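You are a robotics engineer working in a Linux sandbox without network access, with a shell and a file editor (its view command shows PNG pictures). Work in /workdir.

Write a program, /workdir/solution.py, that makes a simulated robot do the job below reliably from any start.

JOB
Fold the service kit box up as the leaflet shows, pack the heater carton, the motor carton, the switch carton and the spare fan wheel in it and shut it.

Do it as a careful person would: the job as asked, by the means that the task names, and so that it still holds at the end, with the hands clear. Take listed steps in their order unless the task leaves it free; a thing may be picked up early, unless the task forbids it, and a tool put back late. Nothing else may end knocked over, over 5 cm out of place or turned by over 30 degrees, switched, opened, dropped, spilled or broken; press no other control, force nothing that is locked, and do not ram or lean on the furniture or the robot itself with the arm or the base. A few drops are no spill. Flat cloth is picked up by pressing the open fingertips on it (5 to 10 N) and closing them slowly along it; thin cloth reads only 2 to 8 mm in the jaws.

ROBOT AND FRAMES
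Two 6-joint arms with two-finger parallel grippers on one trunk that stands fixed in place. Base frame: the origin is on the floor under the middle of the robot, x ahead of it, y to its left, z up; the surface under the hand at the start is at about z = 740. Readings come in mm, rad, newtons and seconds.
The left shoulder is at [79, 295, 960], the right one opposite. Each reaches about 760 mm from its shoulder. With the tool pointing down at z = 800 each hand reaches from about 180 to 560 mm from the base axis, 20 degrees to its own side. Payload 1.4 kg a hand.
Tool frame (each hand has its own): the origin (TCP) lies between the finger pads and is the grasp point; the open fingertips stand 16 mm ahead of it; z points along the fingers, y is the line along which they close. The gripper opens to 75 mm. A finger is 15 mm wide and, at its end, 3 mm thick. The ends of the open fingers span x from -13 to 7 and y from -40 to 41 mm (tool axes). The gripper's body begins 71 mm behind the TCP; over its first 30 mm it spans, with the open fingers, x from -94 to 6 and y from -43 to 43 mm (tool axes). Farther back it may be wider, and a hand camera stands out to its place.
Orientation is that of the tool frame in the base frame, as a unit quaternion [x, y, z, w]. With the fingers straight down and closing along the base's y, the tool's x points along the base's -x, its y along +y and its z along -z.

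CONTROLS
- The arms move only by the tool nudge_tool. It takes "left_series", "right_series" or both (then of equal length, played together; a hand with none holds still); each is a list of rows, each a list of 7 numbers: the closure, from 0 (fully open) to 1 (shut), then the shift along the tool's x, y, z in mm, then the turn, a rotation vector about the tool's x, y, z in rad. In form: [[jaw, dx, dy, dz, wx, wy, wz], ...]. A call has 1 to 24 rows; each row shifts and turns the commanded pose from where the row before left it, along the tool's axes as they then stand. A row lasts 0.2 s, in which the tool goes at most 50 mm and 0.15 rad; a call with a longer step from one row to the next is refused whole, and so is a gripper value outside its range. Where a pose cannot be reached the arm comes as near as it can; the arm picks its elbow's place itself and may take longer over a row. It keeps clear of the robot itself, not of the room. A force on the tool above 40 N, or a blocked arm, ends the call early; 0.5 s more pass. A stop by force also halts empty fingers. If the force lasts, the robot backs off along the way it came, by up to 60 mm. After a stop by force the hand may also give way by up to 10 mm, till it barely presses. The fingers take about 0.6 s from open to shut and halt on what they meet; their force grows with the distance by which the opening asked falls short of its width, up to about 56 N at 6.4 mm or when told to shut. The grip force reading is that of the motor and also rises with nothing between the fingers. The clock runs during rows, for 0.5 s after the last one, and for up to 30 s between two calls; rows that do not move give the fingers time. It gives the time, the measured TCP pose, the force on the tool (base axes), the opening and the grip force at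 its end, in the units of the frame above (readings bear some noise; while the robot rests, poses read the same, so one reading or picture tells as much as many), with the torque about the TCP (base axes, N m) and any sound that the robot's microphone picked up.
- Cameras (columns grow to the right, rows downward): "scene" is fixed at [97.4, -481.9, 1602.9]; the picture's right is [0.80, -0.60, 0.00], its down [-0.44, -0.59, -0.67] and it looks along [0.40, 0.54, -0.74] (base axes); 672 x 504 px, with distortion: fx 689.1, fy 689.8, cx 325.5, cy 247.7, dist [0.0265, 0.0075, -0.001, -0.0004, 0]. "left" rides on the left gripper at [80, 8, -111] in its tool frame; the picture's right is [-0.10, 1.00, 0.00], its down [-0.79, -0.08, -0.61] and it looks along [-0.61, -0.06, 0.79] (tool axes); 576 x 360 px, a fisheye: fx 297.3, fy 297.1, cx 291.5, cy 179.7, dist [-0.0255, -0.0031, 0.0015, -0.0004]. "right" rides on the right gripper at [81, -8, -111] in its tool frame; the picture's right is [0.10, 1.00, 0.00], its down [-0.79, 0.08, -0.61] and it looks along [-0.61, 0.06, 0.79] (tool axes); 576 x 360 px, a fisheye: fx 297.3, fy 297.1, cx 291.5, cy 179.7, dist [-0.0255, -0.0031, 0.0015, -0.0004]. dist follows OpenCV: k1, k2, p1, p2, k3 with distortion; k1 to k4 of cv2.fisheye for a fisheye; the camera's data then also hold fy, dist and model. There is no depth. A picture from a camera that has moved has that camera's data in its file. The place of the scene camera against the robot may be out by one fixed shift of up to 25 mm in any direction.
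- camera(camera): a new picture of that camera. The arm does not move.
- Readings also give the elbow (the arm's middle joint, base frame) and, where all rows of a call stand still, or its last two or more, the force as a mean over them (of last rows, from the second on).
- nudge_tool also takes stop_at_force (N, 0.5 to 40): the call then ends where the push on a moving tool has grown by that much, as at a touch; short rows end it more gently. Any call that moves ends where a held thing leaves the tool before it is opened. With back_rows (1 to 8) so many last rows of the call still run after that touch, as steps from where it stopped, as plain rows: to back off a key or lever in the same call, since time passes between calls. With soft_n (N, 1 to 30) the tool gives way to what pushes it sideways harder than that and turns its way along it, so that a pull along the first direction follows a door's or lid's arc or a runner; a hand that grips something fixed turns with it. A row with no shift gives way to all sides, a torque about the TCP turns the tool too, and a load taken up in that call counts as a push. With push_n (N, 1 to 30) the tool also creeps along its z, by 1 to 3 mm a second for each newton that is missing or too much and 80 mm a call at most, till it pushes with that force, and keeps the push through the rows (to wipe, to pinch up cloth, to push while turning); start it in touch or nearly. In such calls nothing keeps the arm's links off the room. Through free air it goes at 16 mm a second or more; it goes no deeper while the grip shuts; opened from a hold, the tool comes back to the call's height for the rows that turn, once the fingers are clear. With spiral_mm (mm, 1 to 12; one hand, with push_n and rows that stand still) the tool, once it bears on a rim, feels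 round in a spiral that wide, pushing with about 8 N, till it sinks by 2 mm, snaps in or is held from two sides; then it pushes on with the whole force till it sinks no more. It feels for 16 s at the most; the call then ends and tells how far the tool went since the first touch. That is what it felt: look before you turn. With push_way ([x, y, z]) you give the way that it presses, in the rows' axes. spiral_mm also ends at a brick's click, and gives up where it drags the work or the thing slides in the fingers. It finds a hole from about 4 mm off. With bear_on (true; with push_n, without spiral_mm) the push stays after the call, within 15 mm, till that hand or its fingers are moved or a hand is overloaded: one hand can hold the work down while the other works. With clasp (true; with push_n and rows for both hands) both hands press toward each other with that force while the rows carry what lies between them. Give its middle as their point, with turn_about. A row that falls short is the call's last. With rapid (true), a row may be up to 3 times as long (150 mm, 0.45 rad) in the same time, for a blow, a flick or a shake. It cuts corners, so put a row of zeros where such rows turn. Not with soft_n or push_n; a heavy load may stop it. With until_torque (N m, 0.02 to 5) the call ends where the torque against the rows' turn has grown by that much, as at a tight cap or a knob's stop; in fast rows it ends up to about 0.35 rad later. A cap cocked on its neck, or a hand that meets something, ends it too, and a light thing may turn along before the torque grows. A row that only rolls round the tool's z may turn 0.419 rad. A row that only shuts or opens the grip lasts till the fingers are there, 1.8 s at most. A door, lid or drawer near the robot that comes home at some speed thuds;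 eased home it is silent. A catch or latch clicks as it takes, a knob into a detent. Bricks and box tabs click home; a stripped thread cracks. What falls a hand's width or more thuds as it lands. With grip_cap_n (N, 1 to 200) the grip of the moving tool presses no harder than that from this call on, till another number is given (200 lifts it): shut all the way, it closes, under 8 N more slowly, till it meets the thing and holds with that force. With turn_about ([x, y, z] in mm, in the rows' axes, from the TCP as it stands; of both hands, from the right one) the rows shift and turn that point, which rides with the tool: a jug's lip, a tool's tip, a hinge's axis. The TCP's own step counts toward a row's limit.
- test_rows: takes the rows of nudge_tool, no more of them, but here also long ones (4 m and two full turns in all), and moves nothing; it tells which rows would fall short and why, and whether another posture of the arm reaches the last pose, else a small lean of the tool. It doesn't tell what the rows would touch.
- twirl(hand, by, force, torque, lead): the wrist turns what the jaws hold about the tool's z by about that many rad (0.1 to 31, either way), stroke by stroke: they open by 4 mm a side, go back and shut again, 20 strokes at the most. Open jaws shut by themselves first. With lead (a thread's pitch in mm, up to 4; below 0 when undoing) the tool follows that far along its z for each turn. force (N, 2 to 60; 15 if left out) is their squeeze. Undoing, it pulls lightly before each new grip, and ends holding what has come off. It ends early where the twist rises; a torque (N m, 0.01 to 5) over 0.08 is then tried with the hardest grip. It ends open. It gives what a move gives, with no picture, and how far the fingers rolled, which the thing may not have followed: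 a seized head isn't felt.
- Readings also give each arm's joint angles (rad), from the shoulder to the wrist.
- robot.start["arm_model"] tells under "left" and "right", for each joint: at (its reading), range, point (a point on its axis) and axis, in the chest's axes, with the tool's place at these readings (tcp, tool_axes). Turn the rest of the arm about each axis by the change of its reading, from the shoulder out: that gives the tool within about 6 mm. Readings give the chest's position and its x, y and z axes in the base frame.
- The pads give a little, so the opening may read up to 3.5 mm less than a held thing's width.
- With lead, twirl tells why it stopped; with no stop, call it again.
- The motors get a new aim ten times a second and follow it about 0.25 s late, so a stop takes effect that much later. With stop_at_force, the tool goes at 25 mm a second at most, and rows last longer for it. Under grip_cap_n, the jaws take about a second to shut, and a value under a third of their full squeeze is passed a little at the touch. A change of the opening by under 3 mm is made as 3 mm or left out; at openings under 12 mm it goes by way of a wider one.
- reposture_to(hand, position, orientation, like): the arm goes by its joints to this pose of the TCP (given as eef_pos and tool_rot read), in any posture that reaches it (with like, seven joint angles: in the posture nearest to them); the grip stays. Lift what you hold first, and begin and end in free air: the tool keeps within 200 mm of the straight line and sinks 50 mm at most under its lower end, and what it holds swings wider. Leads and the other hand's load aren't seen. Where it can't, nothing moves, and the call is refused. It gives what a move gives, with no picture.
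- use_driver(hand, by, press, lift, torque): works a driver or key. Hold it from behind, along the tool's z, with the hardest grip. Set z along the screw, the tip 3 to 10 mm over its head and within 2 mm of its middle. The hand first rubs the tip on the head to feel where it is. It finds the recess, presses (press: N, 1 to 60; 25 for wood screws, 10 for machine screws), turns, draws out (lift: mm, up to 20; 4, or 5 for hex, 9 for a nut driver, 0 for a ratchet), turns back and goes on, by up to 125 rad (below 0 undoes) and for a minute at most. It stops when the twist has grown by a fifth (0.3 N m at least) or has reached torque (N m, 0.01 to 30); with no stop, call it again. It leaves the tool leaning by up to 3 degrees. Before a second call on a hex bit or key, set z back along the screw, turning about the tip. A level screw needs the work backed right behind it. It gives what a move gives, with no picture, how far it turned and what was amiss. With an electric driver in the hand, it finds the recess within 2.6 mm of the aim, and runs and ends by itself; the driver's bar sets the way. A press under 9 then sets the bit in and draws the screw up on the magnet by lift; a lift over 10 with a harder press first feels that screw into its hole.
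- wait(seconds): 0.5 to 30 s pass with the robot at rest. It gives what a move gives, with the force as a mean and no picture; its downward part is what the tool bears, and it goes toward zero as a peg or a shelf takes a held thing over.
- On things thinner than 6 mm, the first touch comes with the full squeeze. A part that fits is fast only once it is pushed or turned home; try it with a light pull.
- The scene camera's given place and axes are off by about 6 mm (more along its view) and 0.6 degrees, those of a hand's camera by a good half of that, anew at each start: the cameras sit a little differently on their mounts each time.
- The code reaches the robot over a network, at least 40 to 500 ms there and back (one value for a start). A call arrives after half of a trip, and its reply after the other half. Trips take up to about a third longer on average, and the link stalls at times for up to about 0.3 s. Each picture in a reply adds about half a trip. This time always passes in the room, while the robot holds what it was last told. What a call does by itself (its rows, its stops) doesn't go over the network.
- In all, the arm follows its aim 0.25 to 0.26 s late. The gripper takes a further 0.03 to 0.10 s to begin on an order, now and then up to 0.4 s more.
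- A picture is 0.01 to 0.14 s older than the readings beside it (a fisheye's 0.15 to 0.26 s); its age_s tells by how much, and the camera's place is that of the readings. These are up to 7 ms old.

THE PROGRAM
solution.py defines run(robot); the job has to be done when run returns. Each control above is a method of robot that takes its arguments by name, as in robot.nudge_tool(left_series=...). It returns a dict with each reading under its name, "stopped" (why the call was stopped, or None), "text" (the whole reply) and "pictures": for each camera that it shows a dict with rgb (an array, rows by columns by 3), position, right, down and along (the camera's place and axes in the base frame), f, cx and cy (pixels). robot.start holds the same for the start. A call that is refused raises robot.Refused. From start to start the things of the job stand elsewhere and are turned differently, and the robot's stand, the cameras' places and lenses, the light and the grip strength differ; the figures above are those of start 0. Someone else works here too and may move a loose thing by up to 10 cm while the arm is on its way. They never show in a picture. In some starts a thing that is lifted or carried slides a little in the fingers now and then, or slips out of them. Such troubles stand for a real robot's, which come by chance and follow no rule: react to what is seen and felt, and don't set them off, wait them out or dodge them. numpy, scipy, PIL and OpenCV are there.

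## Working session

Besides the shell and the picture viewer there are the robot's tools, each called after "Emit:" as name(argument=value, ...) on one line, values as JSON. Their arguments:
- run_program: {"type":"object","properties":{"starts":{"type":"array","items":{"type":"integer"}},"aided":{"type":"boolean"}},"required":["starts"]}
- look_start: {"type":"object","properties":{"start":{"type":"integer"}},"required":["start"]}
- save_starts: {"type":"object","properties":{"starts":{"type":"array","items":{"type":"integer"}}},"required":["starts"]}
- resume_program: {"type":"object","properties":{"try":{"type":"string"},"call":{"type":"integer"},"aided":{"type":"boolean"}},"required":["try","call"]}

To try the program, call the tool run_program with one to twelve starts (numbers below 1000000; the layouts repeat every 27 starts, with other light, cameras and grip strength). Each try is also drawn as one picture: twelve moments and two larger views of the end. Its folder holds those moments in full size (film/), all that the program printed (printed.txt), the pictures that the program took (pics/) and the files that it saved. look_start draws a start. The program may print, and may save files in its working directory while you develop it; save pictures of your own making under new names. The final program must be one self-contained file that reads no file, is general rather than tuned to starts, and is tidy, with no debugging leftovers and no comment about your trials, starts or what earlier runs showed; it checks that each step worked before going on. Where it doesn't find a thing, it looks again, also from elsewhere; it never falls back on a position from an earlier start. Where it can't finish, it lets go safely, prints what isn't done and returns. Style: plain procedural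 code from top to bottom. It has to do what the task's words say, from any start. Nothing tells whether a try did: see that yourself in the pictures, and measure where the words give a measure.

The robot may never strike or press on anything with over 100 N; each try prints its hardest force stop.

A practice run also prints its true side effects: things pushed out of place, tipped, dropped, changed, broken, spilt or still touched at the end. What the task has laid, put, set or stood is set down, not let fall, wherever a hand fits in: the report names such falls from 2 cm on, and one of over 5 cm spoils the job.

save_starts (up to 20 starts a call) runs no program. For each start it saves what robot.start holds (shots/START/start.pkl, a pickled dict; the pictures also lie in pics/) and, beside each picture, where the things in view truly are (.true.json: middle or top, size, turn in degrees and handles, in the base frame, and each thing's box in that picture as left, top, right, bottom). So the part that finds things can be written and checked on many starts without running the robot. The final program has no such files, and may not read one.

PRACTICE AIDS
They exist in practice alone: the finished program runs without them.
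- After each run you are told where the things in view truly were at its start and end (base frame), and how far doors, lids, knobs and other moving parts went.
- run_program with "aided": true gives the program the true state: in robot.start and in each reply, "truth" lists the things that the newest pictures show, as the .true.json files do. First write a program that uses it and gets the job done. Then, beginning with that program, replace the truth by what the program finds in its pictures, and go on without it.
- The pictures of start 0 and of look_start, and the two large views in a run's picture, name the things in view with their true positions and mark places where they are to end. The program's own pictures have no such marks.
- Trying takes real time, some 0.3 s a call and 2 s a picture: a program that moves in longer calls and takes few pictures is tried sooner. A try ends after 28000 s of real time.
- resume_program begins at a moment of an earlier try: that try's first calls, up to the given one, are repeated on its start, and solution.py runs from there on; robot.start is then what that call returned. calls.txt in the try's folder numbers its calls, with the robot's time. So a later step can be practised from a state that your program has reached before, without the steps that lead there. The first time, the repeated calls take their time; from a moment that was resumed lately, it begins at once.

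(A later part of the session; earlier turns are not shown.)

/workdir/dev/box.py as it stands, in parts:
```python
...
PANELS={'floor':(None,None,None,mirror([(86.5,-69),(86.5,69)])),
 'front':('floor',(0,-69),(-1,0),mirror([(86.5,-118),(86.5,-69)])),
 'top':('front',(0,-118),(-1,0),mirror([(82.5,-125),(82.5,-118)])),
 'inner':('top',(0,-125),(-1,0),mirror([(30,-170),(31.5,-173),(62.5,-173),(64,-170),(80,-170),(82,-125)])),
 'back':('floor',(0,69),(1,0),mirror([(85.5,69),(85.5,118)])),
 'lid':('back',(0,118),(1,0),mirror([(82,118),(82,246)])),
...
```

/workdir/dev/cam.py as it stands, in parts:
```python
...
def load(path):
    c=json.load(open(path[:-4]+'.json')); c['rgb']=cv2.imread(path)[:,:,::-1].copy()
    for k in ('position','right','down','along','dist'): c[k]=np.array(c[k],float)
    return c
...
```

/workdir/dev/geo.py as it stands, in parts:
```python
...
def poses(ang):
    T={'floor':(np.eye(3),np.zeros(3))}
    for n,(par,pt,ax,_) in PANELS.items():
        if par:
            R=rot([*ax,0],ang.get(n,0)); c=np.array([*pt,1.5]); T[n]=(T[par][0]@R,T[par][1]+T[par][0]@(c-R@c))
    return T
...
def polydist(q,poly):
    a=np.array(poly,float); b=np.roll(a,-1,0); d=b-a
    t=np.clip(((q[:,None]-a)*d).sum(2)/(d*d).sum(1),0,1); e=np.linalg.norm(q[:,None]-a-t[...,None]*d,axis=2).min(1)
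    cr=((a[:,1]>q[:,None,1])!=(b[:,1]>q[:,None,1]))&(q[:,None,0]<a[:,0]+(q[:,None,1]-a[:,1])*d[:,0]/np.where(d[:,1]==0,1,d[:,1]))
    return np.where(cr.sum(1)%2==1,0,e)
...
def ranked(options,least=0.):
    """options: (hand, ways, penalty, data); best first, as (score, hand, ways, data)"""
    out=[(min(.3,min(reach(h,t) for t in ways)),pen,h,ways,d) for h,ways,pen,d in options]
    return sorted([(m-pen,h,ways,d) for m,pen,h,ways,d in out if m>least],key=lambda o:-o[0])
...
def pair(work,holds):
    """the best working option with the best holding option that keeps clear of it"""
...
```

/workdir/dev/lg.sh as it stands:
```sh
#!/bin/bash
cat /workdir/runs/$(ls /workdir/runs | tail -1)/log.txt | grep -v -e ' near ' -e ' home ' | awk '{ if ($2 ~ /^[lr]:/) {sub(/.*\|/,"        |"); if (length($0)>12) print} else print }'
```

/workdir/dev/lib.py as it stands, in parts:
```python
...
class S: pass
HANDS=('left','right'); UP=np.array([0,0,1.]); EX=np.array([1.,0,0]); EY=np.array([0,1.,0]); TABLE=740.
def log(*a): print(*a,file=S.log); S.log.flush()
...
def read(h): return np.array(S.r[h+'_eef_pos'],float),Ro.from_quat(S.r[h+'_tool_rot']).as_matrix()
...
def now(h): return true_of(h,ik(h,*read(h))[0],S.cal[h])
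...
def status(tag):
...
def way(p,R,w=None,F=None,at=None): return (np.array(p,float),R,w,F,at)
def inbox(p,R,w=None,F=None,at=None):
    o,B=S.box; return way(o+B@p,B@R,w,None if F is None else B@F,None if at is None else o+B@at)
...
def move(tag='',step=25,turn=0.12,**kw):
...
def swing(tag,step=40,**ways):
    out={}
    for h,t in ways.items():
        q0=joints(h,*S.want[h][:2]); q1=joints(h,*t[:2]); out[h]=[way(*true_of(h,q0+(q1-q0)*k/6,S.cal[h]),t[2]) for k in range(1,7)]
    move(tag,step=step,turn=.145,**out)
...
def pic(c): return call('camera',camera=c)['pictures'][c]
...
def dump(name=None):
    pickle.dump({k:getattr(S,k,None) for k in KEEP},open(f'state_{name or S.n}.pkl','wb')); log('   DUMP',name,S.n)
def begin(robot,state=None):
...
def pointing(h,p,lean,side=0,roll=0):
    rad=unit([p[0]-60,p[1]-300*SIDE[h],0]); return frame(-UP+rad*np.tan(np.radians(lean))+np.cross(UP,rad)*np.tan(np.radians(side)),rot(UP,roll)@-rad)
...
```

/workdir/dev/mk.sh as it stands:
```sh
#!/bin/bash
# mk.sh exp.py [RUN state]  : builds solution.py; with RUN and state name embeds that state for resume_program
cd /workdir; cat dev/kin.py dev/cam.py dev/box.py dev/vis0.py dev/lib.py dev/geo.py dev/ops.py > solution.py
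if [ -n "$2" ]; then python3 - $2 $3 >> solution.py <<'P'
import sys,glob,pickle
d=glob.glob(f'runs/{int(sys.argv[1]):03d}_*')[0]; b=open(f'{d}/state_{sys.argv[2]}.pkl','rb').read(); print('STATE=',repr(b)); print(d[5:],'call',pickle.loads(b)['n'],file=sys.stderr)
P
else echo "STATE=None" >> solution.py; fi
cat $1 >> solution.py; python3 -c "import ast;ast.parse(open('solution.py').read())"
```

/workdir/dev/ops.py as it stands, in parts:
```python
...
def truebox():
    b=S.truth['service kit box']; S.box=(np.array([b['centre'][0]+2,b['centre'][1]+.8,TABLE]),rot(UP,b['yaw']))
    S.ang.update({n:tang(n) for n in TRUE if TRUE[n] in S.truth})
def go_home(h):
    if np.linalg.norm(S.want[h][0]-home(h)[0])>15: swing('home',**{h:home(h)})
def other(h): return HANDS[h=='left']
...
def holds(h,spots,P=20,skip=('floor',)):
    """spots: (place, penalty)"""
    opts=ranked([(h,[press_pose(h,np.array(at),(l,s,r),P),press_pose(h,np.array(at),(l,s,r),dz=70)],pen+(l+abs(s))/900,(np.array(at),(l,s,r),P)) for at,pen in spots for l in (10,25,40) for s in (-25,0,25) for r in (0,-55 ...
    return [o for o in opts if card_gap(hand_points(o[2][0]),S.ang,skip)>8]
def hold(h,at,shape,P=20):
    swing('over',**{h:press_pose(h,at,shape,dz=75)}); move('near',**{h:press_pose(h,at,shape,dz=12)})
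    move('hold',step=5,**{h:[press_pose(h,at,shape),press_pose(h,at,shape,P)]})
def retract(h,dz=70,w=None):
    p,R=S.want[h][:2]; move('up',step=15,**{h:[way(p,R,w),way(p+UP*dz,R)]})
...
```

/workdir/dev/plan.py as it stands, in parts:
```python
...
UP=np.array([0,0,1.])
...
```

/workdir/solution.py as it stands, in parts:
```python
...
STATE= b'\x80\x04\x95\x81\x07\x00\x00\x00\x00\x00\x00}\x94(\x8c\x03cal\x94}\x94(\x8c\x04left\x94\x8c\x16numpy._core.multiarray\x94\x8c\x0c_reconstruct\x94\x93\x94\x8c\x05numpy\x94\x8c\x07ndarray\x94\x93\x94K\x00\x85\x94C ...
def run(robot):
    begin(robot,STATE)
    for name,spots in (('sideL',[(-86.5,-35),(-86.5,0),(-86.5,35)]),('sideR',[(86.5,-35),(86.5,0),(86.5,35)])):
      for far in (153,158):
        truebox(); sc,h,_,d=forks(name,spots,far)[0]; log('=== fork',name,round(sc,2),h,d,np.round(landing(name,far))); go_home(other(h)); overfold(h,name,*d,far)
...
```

```bash
cd /workdir/dev; cat geo.py; cat ops.py; cat e1.py; cat off.py; cat sheet.py crop.py
```

```text
from scipy.spatial import cKDTree
def poses(ang):
    T={'floor':(np.eye(3),np.zeros(3))}
    for n,(par,pt,ax,_) in PANELS.items():
        if par:
            R=rot([*ax,0],ang.get(n,0)); c=np.array([*pt,1.5]); T[n]=(T[par][0]@R,T[par][1]+T[par][0]@(c-R@c))
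    return T
def hand_shape():
    P=[]
    for s in (1,-1):
        for z,t,x0 in [(16,3,-7),(8,4.5,-13),(0,6,-18),(-10,7.5,-25),(-20,12,-31),(-30,16,-38),(-40,20,-46),(-50,24,-56),(-64,24,-70)]:
            for x in np.linspace(x0,5,max(2,int((5-x0)/14)+1)): P+=[(x,0,z,s),(x,s*t*(1 if x>-10 else .7),z,s)]
    P+=[(x,y,z,0) for x in np.linspace(-94,6,6) for y in np.linspace(-52,52,6) for z in (-71,-101)]
    P+=[(-44+36*np.cos(a),36*np.sin(a),z,0) for z in (-120,-145,-170,-195) for a in np.arange(0,6.28,.63)]
    P+=[(x,0,-125,0) for x in (10,30,50)]+[(88+20*i,26*j,-121+20*k,0) for i in(-1,0,1) for j in(-1,0,1) for k in(-1,0,1)]
    return np.array(P,float)
HAND=hand_shape()
def hand_points(t):
    p,R,w=t[:3]; return p+(HAND[:,:3]+np.outer(HAND[:,3],[0,w/2,0]))@R.T
def arm_points(h,t):
    J=ik(h,*t[:2])[2]; ring=np.r_[np.eye(3),-np.eye(3)]*38
    return np.vstack([hand_points(t)]+[a+(b-a)*k+ring for a,b,n in ((J[1],J[2],8),(J[2],J[3],3)) for k in np.linspace(0,1,n)])
def polydist(q,poly):
    a=np.array(poly,float); b=np.roll(a,-1,0); d=b-a
    t=np.clip(((q[:,None]-a)*d).sum(2)/(d*d).sum(1),0,1); e=np.linalg.norm(q[:,None]-a-t[...,None]*d,axis=2).min(1)
    cr=((a[:,1]>q[:,None,1])!=(b[:,1]>q[:,None,1]))&(q[:,None,0]<a[:,0]+(q[:,None,1]-a[:,1])*d[:,0]/np.where(d[:,1]==0,1,d[:,1]))
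    return np.where(cr.sum(1)%2==1,0,e)
def card_gap(P,ang,skip=()):
    o,B=S.box; P=(P-o)@B; gap=99
    for n,(Rn,tn) in poses(ang).items():
        q=(P-tn)@Rn; q=q[abs(q[:,2])<30]
        if n not in skip and len(q): gap=min(gap,np.hypot(polydist(q[:,:2],PANELS[n][3]),q[:,2]-1.5).min()-1.5)
    return gap
def reach(h,t):
    m=9
    for p,R in [t[:2]]+([command(h,t)] if t[3] is not None else []):
        q,res,J=ik(h,p,R); m=min(m,np.min(q-LO),np.min(HI-q),res/100,(min(J[2][0],J[3][0])-165)/200)
    m=min(m,(120-np.linalg.norm(p-t[0]))/100,(.36-Ro.from_matrix(R@t[1].T).magnitude())*3)
    return min(m,(hand_points(t)[HAND[:,2]<-45,2].min()-TABLE)/100)
def ranked(options,least=0.):
    """options: (hand, ways, penalty, data); best first, as (score, hand, ways, data)"""
    out=[(min(.3,min(reach(h,t) for t in ways)),pen,h,ways,d) for h,ways,pen,d in options]
    return sorted([(m-pen,h,ways,d) for m,pen,h,ways,d in out if m>least],key=lambda o:-o[0])
def swept(h,ways):
    return np.vstack([arm_points(h,t) for t in ways]+[arm_points(h,(*command(h,t),t[2])) for t in ways if t[3] is not None])
def pair(work,holds):
    """the best working option with the best holding option that keeps clear of it"""
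    best=(-9,None,None); pts={}
    for w in work[:40]:
        if w[0]<=best[0]: break
        tree=cKDTree(swept(w[1],w[2]))
        for i,k in enumerate(holds):
            if min(w[0],k[0])+.2*(w[0]+k[0])-.12<=best[0]: break
            if k[1]==w[1]: continue
            if i not in pts: pts[i]=swept(k[1],k[2])
            gap=tree.query(pts[i],distance_upper_bound=70)[0].min(); s=min(w[0],k[0],(gap-28)/100)+.2*(w[0]+k[0])-.12
            if s>best[0]: best=(s,w,k,gap)
    log('   pair',round(best[0],2),round(best[1][0],2),best[1][1],best[1][3],round(best[2][0],2),best[2][3],np.round(best[3]))
    return best[1:3]
import itertools
TRUE={'sideR':'right side','sideL':'left side','flap':'lid flap','wingR':'right lid wing','wingL':'left lid wing','fearR':'right front ear','fearL':'left front ear','bearR':'right back ear','bearL':'left back ear','front':'front wall','top':'wall top','inner':'inner wall','back':'back wall','lid':'lid'}
def tang(n): return S.truth[TRUE[n]]['now']
def btip(p,R,w=None,F=None): return inbox(np.asarray(p,float)-16*R[:,2],R,w,F)
def scoop_pose(name,at,R0,a,tilt,w,P=0,dz=0,wc=None,share=0):
    c,ax,out,L=hinge(name); A=np.array([*at,3.+dz+6*abs(R0[2,0])])-out*a; T=rot(ax,tilt); R=T@R0
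    return inbox(A+T@out*w/2-16*R[:,2],R,w if wc is None else wc,P*unit(-UP+.45*R[:,2]*(tilt>10)),A+T@out*w*share)
def push_pose(name,at,R0,phi,lam,s,Fr=0,Ft=0,off=(0,0),w=30):
    """the outer finger's tip `s` past the panel's edge"""
    c,ax,out,L=hinge(name); T=rot(ax,phi); Q=rot(ax,-lam); R=Q@R0
    p=np.array([*at,1.5])+T@(out*L-UP*1.5)-s*rot(ax,max(phi,90-lam))@out+out*off[0]+UP*off[1]
    return inbox(p-Q@out*w/2-16*R[:,2],R,w,-T@out*Fr+T@UP*Ft,p)
def upright(name,lean,flip):
    c,ax,out,L=hinge(name); return rot(out,lean)@frame(-UP,flip*ax)
def truebox():
    b=S.truth['service kit box']; S.box=(np.array([b['centre'][0]+2,b['centre'][1]+.8,TABLE]),rot(UP,b['yaw']))
    S.ang.update({n:tang(n) for n in TRUE if TRUE[n] in S.truth})
def go_home(h):
    if np.linalg.norm(S.want[h][0]-home(h)[0])>15: swing('home',**{h:home(h)})
def other(h): return HANDS[h=='left']
def press_pose(h,at,shape,P=0,dz=0,F=0):
    o,B=S.box; p=o+B@at; R=pointing(h,p,*shape); return tip(p+UP*(dz+4*np.hypot(*R[:2,2])),R,0,P*unit(-UP+.2*R[:,2])+F if P else None)
def holds(h,spots,P=20,skip=('floor',)):
    """spots: (place, penalty)"""
    opts=ranked([(h,[press_pose(h,np.array(at),(l,s,r),P),press_pose(h,np.array(at),(l,s,r),dz=70)],pen+(l+abs(s))/900,(np.array(at),(l,s,r),P)) for at,pen in spots for l in (10,25,40) for s in (-25,0,25) for r in (0,-55,55,-105,105)])
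    return [o for o in opts if card_gap(hand_points(o[2][0]),S.ang,skip)>8]
def hold(h,at,shape,P=20):
    swing('over',**{h:press_pose(h,at,shape,dz=75)}); move('near',**{h:press_pose(h,at,shape,dz=12)})
    move('hold',step=5,**{h:[press_pose(h,at,shape),press_pose(h,at,shape,P)]})
def retract(h,dz=70,w=None):
    p,R=S.want[h][:2]; move('up',step=15,**{h:[way(p,R,w),way(p+UP*dz,R)]})
def scoops(name,spots,hands=HANDS):
    L=hinge(name)[3]; opts=[]
    for h,at,l,f,top in itertools.product(hands,spots,range(-30,31,6),(1,-1),(48,42,36)):
        ways=[scoop_pose(name,at,upright(name,l,f),*x) for x in ((10,-3,L+17,0,60),(0,-3,L,20),(0,top,L,16))]
        opts.append((h,ways,abs(l)/400+(48-top)/120,(at,l,f,top)))
    return [o for o in ranked(opts)[:60] if min(card_gap(hand_points(t)[HAND[:,2]<-25],S.ang,(name,)) for t in o[2])>6]
def tilt_now(h,name):
    c,ax,out,L=hinge(name); y=S.box[1].T@now(h)[1][:,1]; y*=np.sign(y@out); return np.degrees(np.arctan2(y[2],y@out))
def ratchet(h,name,at,lean,flip,top):
    c,ax,out,L=hinge(name); R0=upright(name,lean,flip); P=lambda *x,**k:scoop_pose(name,at,R0,*x,**k); S.show=(h,)
    swing('over',**{h:P(10,0,L+17,0,70)})
    for k in range(8):
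        f=S.ang.get(name,0); w=L*np.cos(np.radians(f+3))+3*np.sin(np.radians(f)); t=top
        if f>55: break
        log('  stroke',round(f),round(t))
        move('down',step=5,**{h:[P(8,-3,w+17,0,8),P(8,-3,w+17),P(8,-3,w+17,20,share=.35)]})
        if f<10:
            wc=L-6; move('close',step=2,grip_cap_n=200,**{h:[P(8-k*2,-3,L+8-k*2,20,wc=L+9-k*3,share=.35) for k in range(5)]})
        else:
            wc=0; move('close',step=4,grip_cap_n=15,**{h:[P(2,-3,w+2,19,wc=0,share=.2)]*6}); w=opening(h)
        move('tilt',step=4,turn=.045,**{h:[P(0,6,w,20,wc=wc),P(0,t*.55,w,19,wc=wc),P(0,t,w,16,wc=wc)]}); pic(h); status(''); w=opening(h)
        e=min(L+17,w+45)
        move('ease',step=8,turn=.07,**{h:[P(0,t-20,w,8,wc=wc),P(0,t-20,w,2,wc=w+4),P(5,t-22,e,0,6),P(8,0,e,0,14)]}); pic(h); truebox(); status('')
    retract(h,65)
def fork_pose(name,at,R0,phi,r,t,w,F=0,psi=0,wc=None,centred=False,dz=0):
    """the outer finger's tip on the panel's outer face at radius r"""
    c,ax,out,L=hinge(name); Q=rot(ax,phi); T=rot(ax,t); R=T@R0
    b=np.array([*at,1.5])+Q@(out*r-UP*1.5*(not centred))+T@UP*6*abs(R0[2,0])+UP*dz
    return inbox(b-T@out*w/2*(not centred)-16*R[:,2],R,w if wc is None else wc,rot(ax,-psi)@-UP*F,b)
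def landing(name,far):
    L=hinge(name)[3]; r=L-14; f=np.radians(far); d=np.array([L+12+r*np.cos(f)+1.5*np.sin(f),r*np.sin(f)-1.5*np.cos(f)-1.5])
    return r,np.degrees(np.arctan2(d[1],d[0])),np.hypot(*d)
def forks(name,spots,far,hands=HANDS):
    opts=[]; r,t,w=landing(name,far)
    for h,at,l,f in itertools.product(hands,spots,range(-30,31,6),(1,-1)):
        P=lambda *x,**k:fork_pose(name,at,upright(name,l,f),*x,**k)
        opts.append((h,[P(75,r,-8,40,centred=True,dz=40),P(75,r,-8,40,3,centred=True),P(130,r,40,3,13,18),P(far,r,t,w,20,5)],abs(l)/300,(at,l,f)))
    return [o for o in ranked(opts)[:60] if min(card_gap(hand_points(t)[HAND[:,2]<-25],S.ang,(name,)) for t in o[2])>6]
def overfold(h,name,at,lean,flip,far):
    R0=upright(name,lean,flip); P=lambda *x,**k:fork_pose(name,at,R0,*x,**k); S.show=(h,); L=hinge(name)[3]
    f=S.ang[name]; r,t,w=landing(name,far); t0=max(f-90,-8)
    swing('over',**{h:P(f,r+4,t0,40,centred=True,dz=45)})
    move('down',step=12,**{h:P(f,r+4,t0,40,centred=True,dz=-7)})
    move('pinch',step=4,grip_cap_n=200,**{h:[P(f,r,t0,20,centred=True),P(f,r,t0,8,centred=True),P(90+t0,r,t0,0,centred=True),P(90+t0,r,t0,0,4,centred=True)]})
    move('tilt',step=5,turn=.06,**{h:[P(90+x,r,x,3,p,psi,wc=0) for x,p,psi in ((10,6,0),(22,9,5),(33,12,12),(40,13,18))]}); pic(h); status('')
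    move('lay',step=4,turn=.05,**{h:[P(130+(far-130)*k,r,40+(t-40)*k,3+(w-3)*k,13+7*k,18-13*k) for k in (.25,.5,.75,1,1)]}); pic(h); status('')
    Q=lambda *x:scoop_pose(name,at,R0,L+12,*x)
    move('ease',step=6,turn=.07,**{h:[Q(t,w+8,20),Q(t,w+20,18),Q(12,62,14),Q(5,75,10),Q(5,75,0),Q(0,75,0,L+25)]}); pic(h); truebox(); status('')
def run(robot):
    begin(robot,STATE)
    for name,spots in (('sideL',[(-86.5,-35),(-86.5,0),(-86.5,35)]),('sideR',[(86.5,-35),(86.5,0),(86.5,35)])):
      for far in (153,158):
        truebox(); sc,h,_,d=forks(name,spots,far)[0]; log('=== fork',name,round(sc,2),h,d,np.round(landing(name,far))); go_home(other(h)); overfold(h,name,*d,far)
        if S.ang[name]>85: break
    dump('sides')
    for name,spots in (('flap',[(0,246),(35,246),(-35,246)]),):
        truebox(); sc,h,_,d=scoops(name,spots)[0]; log('=== scoop',name,round(sc,2),h,d); go_home(other(h)); ratchet(h,name,*d)
        far=168
        truebox(); sc,h,_,d=forks(name,spots,far)[0]; log('=== fork',name,round(sc,2),h,d,np.round(landing(name,far))); go_home(other(h)); overfold(h,name,*d,far)
import pickle,glob,sys
for f in ('kin','cam','box','vis0','lib','geo','ops'): exec(open(f'/workdir/dev/{f}.py').read())
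S.cal={h:np.zeros(9) for h in HANDS}; S.ang={}
def setbox(x,y,yaw): S.box=(np.array([x,y,TABLE]),rot(UP,yaw))
def things(k):
    t=json.load(open(f'/workdir/shots/{k}/pics/000_scene.true.json')); return {x['name']:x for x in t.get('things',t)}
import sys,glob,cv2,numpy as np,os
# sheet.py run cols scale [pattern or indices...]
d=sorted(glob.glob(f'/workdir/runs/{int(sys.argv[1]):03d}_*'))[0]; cols=int(sys.argv[2]); sc=float(sys.argv[3])
fs=[f for f in sorted(glob.glob(d+'/pics/*.png'),key=lambda f:int(os.path.basename(f).split('_')[0])) if not os.path.basename(f).startswith('000')]
if len(sys.argv)>4:
    a=sys.argv[4]
    if a=='film': fs=sorted(glob.glob(d+'/film/*.png')); a=sys.argv[5] if len(sys.argv)>5 else ':'
    if a in('left','right','scene'): fs=[f for f in fs if a in os.path.basename(f)]; a=sys.argv[5] if len(sys.argv)>5 else ':'
    fs=eval(f'fs[{a}]') if ':' in a else [fs[int(i)] for i in a.split(',')]
ims=[]
for f in fs:
    im=cv2.imread(f); im=cv2.resize(im,None,fx=sc,fy=sc,interpolation=cv2.INTER_AREA if sc<1 else cv2.INTER_CUBIC)
    im=(255*(im/255.)**0.75).astype(np.uint8)
    cv2.putText(im,os.path.basename(f)[:-4],(5,16),0,0.55,(0,255,255),2); ims.append(im)
h=max(i.shape[0] for i in ims); w=max(i.shape[1] for i in ims)
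W=np.zeros((h*((len(ims)+cols-1)//cols),w*cols,3),np.uint8)
for k,i in enumerate(ims): W[h*(k//cols):h*(k//cols)+i.shape[0],w*(k%cols):w*(k%cols)+i.shape[1]]=i
cv2.imwrite('/workdir/v/s.png',W); print(len(fs),W.shape)
import sys,glob,cv2,numpy as np
run=glob.glob(f'/workdir/runs/{int(sys.argv[1]):03d}_*')[0]; x0,y0,x1,y1=map(int,sys.argv[2].split(',')); s=float(sys.argv[3]); cols=int(sys.argv[4])
fs=sorted(glob.glob(run+'/pics/*.png')); ims=[]
for i in sys.argv[5].split(','):
    f=fs[int(i)]; im=cv2.resize(cv2.imread(f)[y0:y1,x0:x1],None,fx=s,fy=s,interpolation=cv2.INTER_CUBIC); cv2.putText(im,f.split('/')[-1][:-4],(4,14),0,.5,(0,255,255),1); ims.append(im)
while len(ims)%cols: ims.append(ims[0]*0)
cv2.imwrite('/workdir/v/s.png',np.vstack([np.hstack(ims[i:i+cols]) for i in range(0,len(ims),cols)]))
```

```bash
cd /workdir; python3 -c "
import json
t=json.load(open('shots/5/pics/000_scene.true.json'))
t=t.get('things',t) if isinstance(t,dict) else t
for x in t: print(json.dumps(x)[:420])
"; cat runs/035_start5/printed.txt | head -20; ls runs/035_start5
```

```text
{"name": "service kit box", "centre": [423.0, 6.0, 741.0], "size": [173.0, 138.0, 3.0], "yaw": 172.0, "tilt": 0, "foot_top_z": [740.0, 743.0], "box": [171, 238, 267, 338]}
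{"name": "heater carton", "centre": [442.0, 275.0, 753.0], "size": [100.0, 34.0, 26.0], "yaw": 2.0, "tilt": 0, "foot_top_z": [740.0, 766.0]}
{"name": "service kit box inside", "top": [422.0, 4.0, 743.0], "size": [146.0, 101.0], "yaw": 172.0}
{"name": "motor carton", "centre": [692.0, 149.0, 753.0], "size": [58.0, 32.0, 26.0], "yaw": -20.0, "tilt": 0, "foot_top_z": [740.0, 766.0], "box": [262, 153, 294, 179]}
{"name": "switch carton", "centre": [465.0, -357.0, 751.0], "size": [48.0, 28.0, 22.0], "yaw": -180.0, "tilt": 0, "foot_top_z": [740.0, 762.0], "box": [339, 404, 375, 441]}
{"name": "spare fan wheel", "centre": [513.0, -282.0, 748.0], "size": [42.0, 42.0, 16.0], "yaw": -163.0, "tilt": 0, "foot_top_z": [740.0, 756.0], "box": [334, 353, 362, 384]}
{"name": "service kit box right side", "centre": [312.0, 20.0, 741.0], "moves": "turns", "axis": [0.13, 0.99, 0.0], "pivot": [337.0, 17.0, 741.0], "now": 0.0, "shut_open": [90.0, 0.0], "box": [123, 289, 178, 350]}
{"name": "service kit box right front ear", "centre": [325.0, 114.0, 741.0], "handles": [[332.0, 136.0, 741.0]], "moves": "turns", "axis": [0.99, -0.13, 0.0], "pivot": [320.0, 85.0, 741.0], "now": -0.0, "shut_open": [90.0, 0.0], "box": [116, 273, 128, 291]}
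{"name": "service kit box right lid wing", "centre": [299.0, -165.0, 741.0], "handles": [[283.0, -174.0, 741.0]], "moves": "turns", "axis": [0.13, 0.99, 0.0], "pivot": [318.0, -165.0, 741.0], "now": 0.0, "shut_open": [90.0, 0.0], "box": [183, 362, 225, 427]}
{"name": "service kit box right back ear", "centre": [300.0, -72.0, 741.0], "handles": [[302.0, -94.0, 741.0]], "moves": "turns", "axis": [-0.99, 0.13, 0.0], "pivot": [303.0, -45.0, 741.0], "now": 0.0, "shut_open": [90.0, 0.0], "box": [152, 336, 189, 374]}
{"name": "service kit box lid", "centre": [399.0, -175.0, 741.0], "moves": "turns", "axis": [-0.99, 0.13, 0.0], "pivot": [407.0, -112.0, 741.0], "now": -0.0, "shut_open": [90.0, 0.0], "box": [192, 312, 317, 425]}
{"name": "service kit box back wall", "centre": [410.0, -87.0, 741.0], "moves": "turns", "axis": [-0.99, 0.13, 0.0], "pivot": [414.0, -63.0, 741.0], "now": -0.0, "shut_open": [90.0, 0.0], "box": [179, 290, 281, 360]}
{"name": "service kit box front wall", "centre": [435.0, 99.0, 741.0], "moves": "turns", "axis": [0.99, -0.13, 0.0], "pivot": [432.0, 74.0, 741.0], "now": -0.0, "shut_open": [90.0, 0.0], "box": [203, 220, 233, 249]}
{"name": "service kit box wall top", "centre": [439.0, 126.0, 741.0], "moves": "turns", "axis": [0.99, -0.13, 0.0], "pivot": [438.0, 123.0, 741.0], "now": -0.0, "shut_open": [90.0, 0.0], "box": [202, 219, 220, 229]}
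{"name": "service kit box lid flap", "centre": [388.0, -258.0, 741.0], "handles": [[386.0, -271.0, 741.0]], "moves": "turns", "axis": [-0.99, 0.13, 0.0], "pivot": [390.0, -238.0, 741.0], "now": 0.0, "shut_open": [90.0, 0.0], "box": [230, 372, 321, 441]}
{"name": "service kit box inner wall", "centre": [442.0, 153.0, 741.0], "handles": [[444.0, 169.0, 741.0]], "moves": "turns", "axis": [0.99, -0.13, 0.0], "pivot": [439.0, 129.0, 741.0], "now": -0.0, "shut_open": [90.0, 0.0], "box": [192, 203, 219, 226]}
calls.txt
film
film.png
log.txt
pics
printed.txt
solution.py
state_sides.pkl
```

```bash
cd /workdir
cat >> dev/ops.py <<'E'
def finger_points():
    Z=np.arange(16,-50,-2.); zs=[-50,-40,-30,-20,-10,0,8,16]
    T=np.interp(Z,zs,[24,20,16,11.5,7.5,5.6,4.2,2.8]); X=np.interp(Z,zs,[-54,-45,-38,-31,-25,-19,-13,-5])
    return np.array([(x,s*t*k,z-16) for z,t,x0 in zip(Z,T,X) for x,k in ((5,1),(x0/2,1),(x0,.7)) for s in (1,-1)])
FINGER=finger_points()
def torque(name,deg):
    poly=np.array(PANELS[name][3]); ax=np.array(PANELS[name][2]); length=np.ptp(poly@ax)
    return .0023*length*np.radians(min(deg,.35*deg+10.4))
def push_way(name,ang,q,R,Fn=0,gap=0,Fx=0):
    """shut fingertips against the outer face of a panel at the blank's point q"""
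    Rn,tn=poses(ang)[name]; P=np.array([*q,0.])+FINGER@R.T@Rn
    on=polydist(P[:,:2],PANELS[name][3])<.5; P=P[on]; i=P[:,2].argmax(); off=P[i,2]
    at=tn+Rn@(P[i]-UP*off); c=tn+Rn@np.array([*q,-off-gap])
    return inbox(c-16*R[:,2],R,0,Rn[:,2]*Fn+Fx,at)
def lifted(t,dz): return way(t[0]+UP*dz,t[1],t[2])
def ear_ways(name,R,far):
    s=1 if name[-1]=='R' else -1; side='side'+name[-1]; q=(s*106.5,(65.5+42)*(1 if name[0]=='b' else -1)); f=S.ang.get(name,0); sg=S.ang[side]
    A=lambda th:{**S.ang,name:th,side:sg+np.interp(th,[0,30,90,150],[0,6,0,-6])}
    first=push_way(name,{**S.ang},q,R,gap=10)
    arc=[push_way(name,A(th),q,R,torque(name,th)/.042) for th in np.linspace(f,far,int((far-f)/15)+2)]
    back=[push_way(name,A(th),q,R,0,g) for th,g in ((far-25,0),(far-50,2),(80,8))]
    return [lifted(first,75),first],arc,back+[lifted(back[-1],70)]
SHAPES=[(l,s,r) for l in (0,12,24) for s in (-15,0,15) for r in (0,-50,50,-100,100)]
def shaped(h,q,shape): o,B=S.box; return B.T@pointing(h,o+B@q,*shape)
def ear_options(name,h,far):
    c=np.array([86.5*(1 if name[-1]=='R' else -1),65.5*(1 if name[0]=='b' else -1),0]); opts=[]
    for shape in SHAPES:
        R=shaped(h,c,shape); a,b,d=ear_ways(name,R,far)
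        opts.append((h,[a[0],b[0],b[len(b)//2],b[-1]],(shape[0]+abs(shape[1]))/200+.15*(1-R[:,0]@[-np.sign(c[0])*.2,-np.sign(c[1]),0]),R))
    return ranked(opts)
def settle(h,t,tol=2.5,n=3):
    shift=np.zeros(3)
    for i in range(n):
        e=t[0]-now(h)[0]
        if np.linalg.norm(e)<tol: break
        shift+=e; move('settle',step=5,**{h:way(t[0]+shift,*t[1:])})
def fold_ear(h,name,R,far):
    a,b,d=ear_ways(name,R,far); S.show=HANDS
    swing('over',**{h:a[0]}); move('down',step=15,**{h:a[1]}); S.show=(h,)
    k=len(b)*6//10; move('arc',step=8,**{h:b[:k]}); pic(h); status('')
    move('arc',step=8,**{h:b[k:]}); settle(h,b[-1]); pic(h); status('')
    move('back',step=15,**{h:d}); pic(h); truebox(); status('')
E
cat > dev/e1.py <<'E'
def run(robot):
    begin(robot,STATE); pic('scene'); truebox()
    for e,h,spots in (('f','left',[((0,93,3),0),((0,150,3),.05),((0,45,3),0)]),('b','right',[((0,-93,3),0),((0,-45,3),0)])):
        k=other(h); go_home(h); H=holds(k,spots,skip=('floor','back','lid','front','top','inner')); first=True
        for n in ('R','L'):
            name=e+'ear'+n; w,hk=pair(ear_options(name,h,145),H); log('=== ear',name)
            if first: hold(k,*hk[3]); H=[hk]; first=False
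            fold_ear(h,name,w[3],145)
        retract(k); dump('ears_'+e)
E
cat > /tmp/t.py <<'E'
exec(open('/workdir/dev/off.py').read())
import time
st=pickle.load(open('/workdir/runs/032_start5/state_sideL.pkl','rb'))
for k,v in st.items(): setattr(S,k,v)
S.log=sys.stdout
print(S.box[0],S.ang)
for e,h,spots in (('f','left',[((0,93,3),0),((0,150,3),.05),((0,45,3),0)]),('b','right',[((0,-93,3),0),((0,-45,3),0)])):
    t=time.time(); k=other(h); H=holds(k,spots,skip=('floor','back','lid','front','top','inner'))
    for n in 'RL':
        w,hk=pair(ear_options(e+'ear'+n,h,145),H); H=[hk]
    print(time.time()-t)
E
sed -i 's/round(best\[1\]\[0\],2),best\[1\]\[1\],best\[1\]\[3\],/round(best[1][0],2),best[1][1],str(np.round(best[1][3][:,[0,2]].T,1).tolist() if isinstance(best[1][3],np.ndarray) else best[1][3]),/' dev/geo.py
python3 /tmp/t.py
```

```text
[412.   24.8 740. ] {'sideR': 67.6, 'sideL': 72.4, 'fearR': 0.0, 'fearL': 1.0, 'bearR': 0.0, 'bearL': 0.0, 'front': 0.0, 'top': -0.2, 'inner': 0.2, 'back': -0.0, 'wingR': 0.2, 'flap': 0.0, 'wingL': 0.5}
   pair 0.22 0.24 left [[0.7, 0.7, 0.0], [0.0, 0.0, -1.0]] 0.26 (array([ 0, 93,  3]), (10, 25, 0), 20) inf
   pair 0.12 0.16 left [[1.0, 0.3, -0.1], [-0.2, 0.1, -1.0]] 0.26 (array([ 0, 93,  3]), (10, 25, 0), 20) 51.0
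0.8608171939849854
   pair 0.25 0.28 right [[0.3, -0.9, 0.0], [0.0, 0.0, -1.0]] 0.26 (array([  0, -93,   3]), (10, -25, 0), 20) 64.0
   pair 0.02 0.14 right [[0.8, -0.5, -0.2], [-0.4, -0.1, -0.9]] 0.26 (array([  0, -93,   3]), (10, -25, 0), 20) 34.0
0.8766188621520996
```

```bash
cd /workdir; cat dev/e1.py; tail -5 dev/ops.py | cut -c1-150; dev/mk.sh dev/e1.py 32 sideL
```

```text
def run(robot):
    begin(robot,STATE); pic('scene'); truebox()
    for e,h,spots in (('f','left',[((0,93,3),0),((0,150,3),.05),((0,45,3),0)]),('b','right',[((0,-93,3),0),((0,-45,3),0)])):
        k=other(h); go_home(h); H=holds(k,spots,skip=('floor','back','lid','front','top','inner')); first=True
        for n in ('R','L'):
            name=e+'ear'+n; w,hk=pair(ear_options(name,h,145),H); log('=== ear',name)
            if first: hold(k,*hk[3]); H=[hk]; first=False
            fold_ear(h,name,w[3],145)
        retract(k); dump('ears_'+e)
    a,b,d=ear_ways(name,R,far); S.show=HANDS
    swing('over',**{h:a[0]}); move('down',step=15,**{h:a[1]}); S.show=(h,)
    k=len(b)*6//10; move('arc',step=8,**{h:b[:k]}); pic(h); status('')
    move('arc',step=8,**{h:b[k:]}); settle(h,b[-1]); pic(h); status('')
    move('back',step=15,**{h:d}); pic(h); truebox(); status('')032_start5 call 142
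```

Emit:
resume_program(try="032_start5", call=142, aided=true)

```text
start 5: the program ran to its end; ended at 440 s after 50 calls; force stops 0; side effects: none; picture: runs/037_start5/film.png
truly, at the start (base frame, mm): service kit box middle [423.0, 6.0, 741.0], turned 172.0 degrees; heater carton middle [442.0, 275.0, 753.0], turned 2.0 degrees; service kit box inside top [422.0, 4.0, 743.0], turned 172.0 degrees; motor carton middle [692.0, 149.0, 753.0], turned -20.0 degrees; switch carton middle [465.0, -357.0, 751.0], turned -180.0 degrees; spare fan wheel middle [513.0, -282.0, 748.0], turned -163.0 degrees; service kit box right side middle [312.0, 20.0, 741.0], turned to 0.0 degrees (shut 90.0, open 0.0); service kit box right front ear middle [325.0, 114.0, 741.0], turned to -0.0 degrees (shut 90.0, open 0.0); service kit box right lid wing middle [299.0, -165.0, 741.0], turned to 0.0 degrees (shut 90.0, open 0.0); service kit box right back ear middle [300.0, -72.0, 741.0], turned to 0.0 degrees (shut 90.0, open 0.0); service kit box lid middle [399.0, -175.0, 741.0], turned to -0.0 degrees (shut 90.0, open 0.0); service kit box back wall middle [410.0, -87.0, 741.0], turned to -0.0 degrees (shut 90.0, open 0.0); service kit box front wall middle [435.0, 99.0, 741.0], turned to -0.0 degrees (shut 90.0, open 0.0); service kit box wall top middle [439.0, 126.0, 741.0], turned to -0.0 degrees (shut 90.0, open 0.0); service kit box lid flap middle [388.0, -258.0, 741.0], turned to 0.0 degrees (shut 90.0, open 0.0); service kit box inner wall middle [442.0, 153.0, 741.0], turned to -0.0 degrees (shut 90.0, open 0.0)
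truly, at the end (base frame, mm): service kit box middle [410.0, 24.0, 742.0], turned -169.0 degrees; heater carton middle [442.0, 275.0, 753.0], turned 2.0 degrees; service kit box inside top [410.0, 22.0, 743.0], turned -169.0 degrees; motor carton middle [692.0, 149.0, 753.0], turned -20.0 degrees; switch carton middle [465.0, -357.0, 751.0], turned -180.0 degrees; spare fan wheel middle [513.0, -282.0, 748.0], turned -163.0 degrees; service kit box front wall middle [393.0, 116.0, 742.0], turned to -0.0 degrees (shut 90.0, open 0.0); service kit box left back ear middle [497.0, -31.0, 777.0], turned to 81.9 degrees (shut 90.0, open 0.0); service kit box wall top middle [388.0, 144.0, 742.0], turned to 0.2 degrees (shut 90.0, open 0.0); service kit box left front ear middle [470.0, 107.0, 777.0], turned to 80.1 degrees (shut 90.0, open 0.0); service kit box right front ear middle [324.0, 80.0, 777.0], turned to 79.4 degrees (shut 90.0, open 0.0); service kit box inner wall middle [383.0, 171.0, 742.0], turned to 0.2 degrees (shut 90.0, open 0.0); service kit box back wall middle [427.0, -68.0, 742.0], turned to -0.0 degrees (shut 90.0, open 0.0); service kit box left side middle [507.0, 42.0, 763.0], turned to 58.7 degrees (shut 90.0, open 0.0); service kit box right back ear middle [348.0, -59.0, 776.0], turned to 81.3 degrees (shut 90.0, open 0.0); service kit box left lid wing middle [542.0, -140.0, 742.0], turned to 0.5 degrees (shut 90.0, open 0.0)
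truly, parts that move: service kit box right side turns from 90 (shut) to 0 (open) degrees: 0 at the start, 0 to 86.5 on the way, 59.3 at the end; service kit box right front ear turns from 90 (shut) to 0 (open) degrees: -0 at the start, -0 to 149.8 on the way, 79.4 at the end; service kit box right lid wing turns from 90 (shut) to 0 (open) degrees: 0 at the start, 0 to 0.2 on the way, 0.2 at the end; service kit box right back ear turns from 90 (shut) to 0 (open) degrees: 0 at the start, 0 to 153.2 on the way, 81.3 at the end; service kit box lid turns from 90 (shut) to 0 (open) degrees: -0 at the start, -0 to -0 on the way, -0 at the end; service kit box back wall turns from 90 (shut) to 0 (open) degrees: -0 at the start, -0.9 to 2.4 on the way, -0 at the end; service kit box front wall turns from 90 (shut) to 0 (open) degrees: -0 at the start, -0 to 3.4 on the way, -0 at the end; service kit box wall top turns from 90 (shut) to 0 (open) degrees: -0 at the start, -0.2 to 0.2 on the way, 0.2 at the end
```

```bash
cd /workdir; dev/lg.sh
```

```text
   pair 0.22 0.24 left [[0.7, 0.7, 0.0], [0.0, 0.0, -1.0]] 0.26 (array([ 0, 93,  3]), (10, 25, 0), 20) inf
=== ear fearR
#145 over l:[51,-319,176] e[0,2,2] F[0,-1,0] o75 g0 r:[1,94,81] e[1,1,2] F[3,1,1] o0 g45 |  
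#147 hold l:[51,-319,176] e[0,2,2] F[0,-1,0] o75 g0 r:[1,95,1] e[1,2,-3] F[3,0,18] o0 g44 | 410 24 741 y-169 t0 
#148 over l:[132,-107,81] e[-1,1,2] F[-1,2,1] o30 g0 r:[1,95,1] e[1,2,-3] F[1,1,18] o0 g44 |  
#149 down l:[133,-107,6] e[-1,0,3] F[2,-2,2] o0 g0 r:[1,95,1] e[1,2,-3] F[0,0,19] o0 g44 |  
#150 arc l:[61,-89,34] e[1,0,1] F[3,-2,0] o0 g0 | 410 24 744 y-169 t2 bwl=2 rfe=62 rs=85
#152 arc l:[77,-33,34] e[7,2,1] F[0,-1,0] o0 g0 | 410 24 742 y-169 t0 rfe=150 rs=59
#153 settle l:[72,-34,33] e[9,3,1] F[3,-2,0] o0 g0 |  rfe=148
#155 back l:[59,-92,103] e[1,0,-1] F[-1,0,-1] o0 g0 | 410 24 741 y-169 t0 rfe=80
   pair 0.12 0.16 left [[1.0, 0.3, -0.1], [-0.2, 0.1, -1.0]] 0.26 (array([ 0, 93,  3]), (10, 25, 0), 20) 51.0
=== ear fearL
#157 over l:[-119,-110,90] e[1,-2,3] F[1,0,1] o0 g0 r:[1,95,1] e[1,2,-3] F[2,0,19] o0 g44 |  
#158 down l:[-121,-108,16] e[-1,0,4] F[4,-1,2] o0 g0 r:[1,95,1] e[1,2,-3] F[2,1,18] o0 g44 |  
#159 arc l:[-57,-86,29] e[-1,2,-2] F[-1,0,-3] o0 g0 | 410 24 744 y-169 t2 bwl=2 lfe=65 ls=85
#161 arc l:[-79,-30,38] e[-11,4,6] F[3,-2,1] o0 g0 | 410 24 741 y-169 t0 lfe=152 ls=58
#162 settle l:[-69,-34,26] e[-12,5,1] F[-4,2,-1] o0 g0 |  lfe=145
#163 settle l:[-68,-34,31] e[-12,5,0] F[-1,-1,-1] o0 g0 |  lfe=142
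#165 back l:[-55,-92,98] e[1,-2,-4] F[-3,4,-2] o0 g0 |  lfe=80
#167 up l:[-55,-92,98] e[1,-2,-3] F[-1,1,-1] o0 g0 | 410 24 742 y-169 t0 ls=60
   DUMP ears_f 167
   pair 0.25 0.28 right [[0.3, -0.9, 0.0], [0.0, 0.0, -1.0]] 0.26 (array([  0, -93,   3]), (10, -25, 0), 20) 64.0
=== ear bearR
#169 over l:[0,-94,81] e[0,-1,2] F[-2,0,-1] o0 g0 |  
#171 hold l:[1,-96,0] e[1,-3,-4] F[-4,-1,18] o0 g0 |  
#172 over l:[1,-97,0] e[1,-3,-4] F[-1,1,18] o0 g0 r:[122,108,86] e[-1,1,3] F[1,2,2] o0 g44 |  
#173 down l:[1,-97,0] e[1,-3,-4] F[-2,0,18] o0 g0 r:[122,108,12] e[0,0,4] F[0,-1,1] o0 g44 |  
#174 arc r:[62,88,35] e[3,-1,2] F[3,1,-1] o0 g45 | 410 24 746 y-169 t3 fwl=3 rbe=60 bwl=-1 rs=86
#176 arc r:[79,32,34] e[9,-3,1] F[-1,0,1] o0 g44 | 410 24 742 y-169 t0 rbe=153 rs=59
#177 settle r:[74,33,32] e[12,-5,0] F[2,0,1] o0 g44 |  rbe=150
#178 settle r:[71,35,33] e[12,-4,-1] F[2,1,1] o0 g44 |  rbe=145
#180 back r:[59,90,102] e[0,-1,-2] F[1,0,-2] o0 g44 |  rbe=81
   pair 0.02 0.14 right [[0.8, -0.5, -0.2], [-0.4, -0.1, -0.9]] 0.26 (array([  0, -93,   3]), (10, -25, 0), 20) 34.0
=== ear bearL
#182 over l:[1,-97,0] e[1,-3,-4] F[-1,1,19] o0 g0 r:[-136,107,72] e[1,0,2] F[10,2,-1] o0 g44 |  
#183 down l:[1,-97,0] e[1,-3,-4] F[-1,0,18] o0 g0 r:[-139,107,1] e[-2,-1,6] F[2,0,3] o0 g44 |  
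#184 arc r:[-63,85,35] e[0,-3,-1] F[-2,1,0] o0 g44 | 410 24 744 y-169 t2 fwl=2 lbe=68 bwl=-1 ls=80
#186 arc r:[-83,29,38] e[-7,-4,4] F[6,3,1] o0 g44 | 410 24 742 y-169 t0 lbe=154 ls=58
#187 settle r:[-77,31,30] e[-7,-6,1] F[-3,0,0] o0 g44 |  lbe=151
#188 settle r:[-77,34,32] e[-7,-5,0] F[-8,-4,-3] o0 g44 |  lbe=147
#190 back r:[-61,90,103] e[1,1,-5] F[0,0,-1] o0 g44 |  lbe=82
#192 up r:[-61,90,103] e[1,1,-5] F[1,0,-1] o0 g44 |  
   DUMP ears_b 192
```

```bash
cd /workdir; ls runs/037_start5/pics runs/037_start5/film | tr '\n' ' '; python3 dev/sheet.py 37 3 0.9 0:12
```

```text
runs/037_start5/film: 00_347s.png 01_349s.png 02_349s.png 03_370s.png 04_370s.png 05_392s.png 06_392s.png 07_414s.png 08_414s.png 09_437s.png 10_437s.png 11_440s.png  runs/037_start5/pics: 182_scene.json 182_scene.png 191_left.json 191_left.png 194_left.json 194_left.png 196_left.json 196_left.png 200_left.json 200_left.png 204_left.json 204_left.png 207_left.json 207_left.png 217_right.json 217_right.png 221_right.json 221_right.png 223_right.json 223_right.png 227_right.json 227_right.png 231_right.json 231_right.png 234_right.json 234_right.png 12 (1816, 1815, 3)
```

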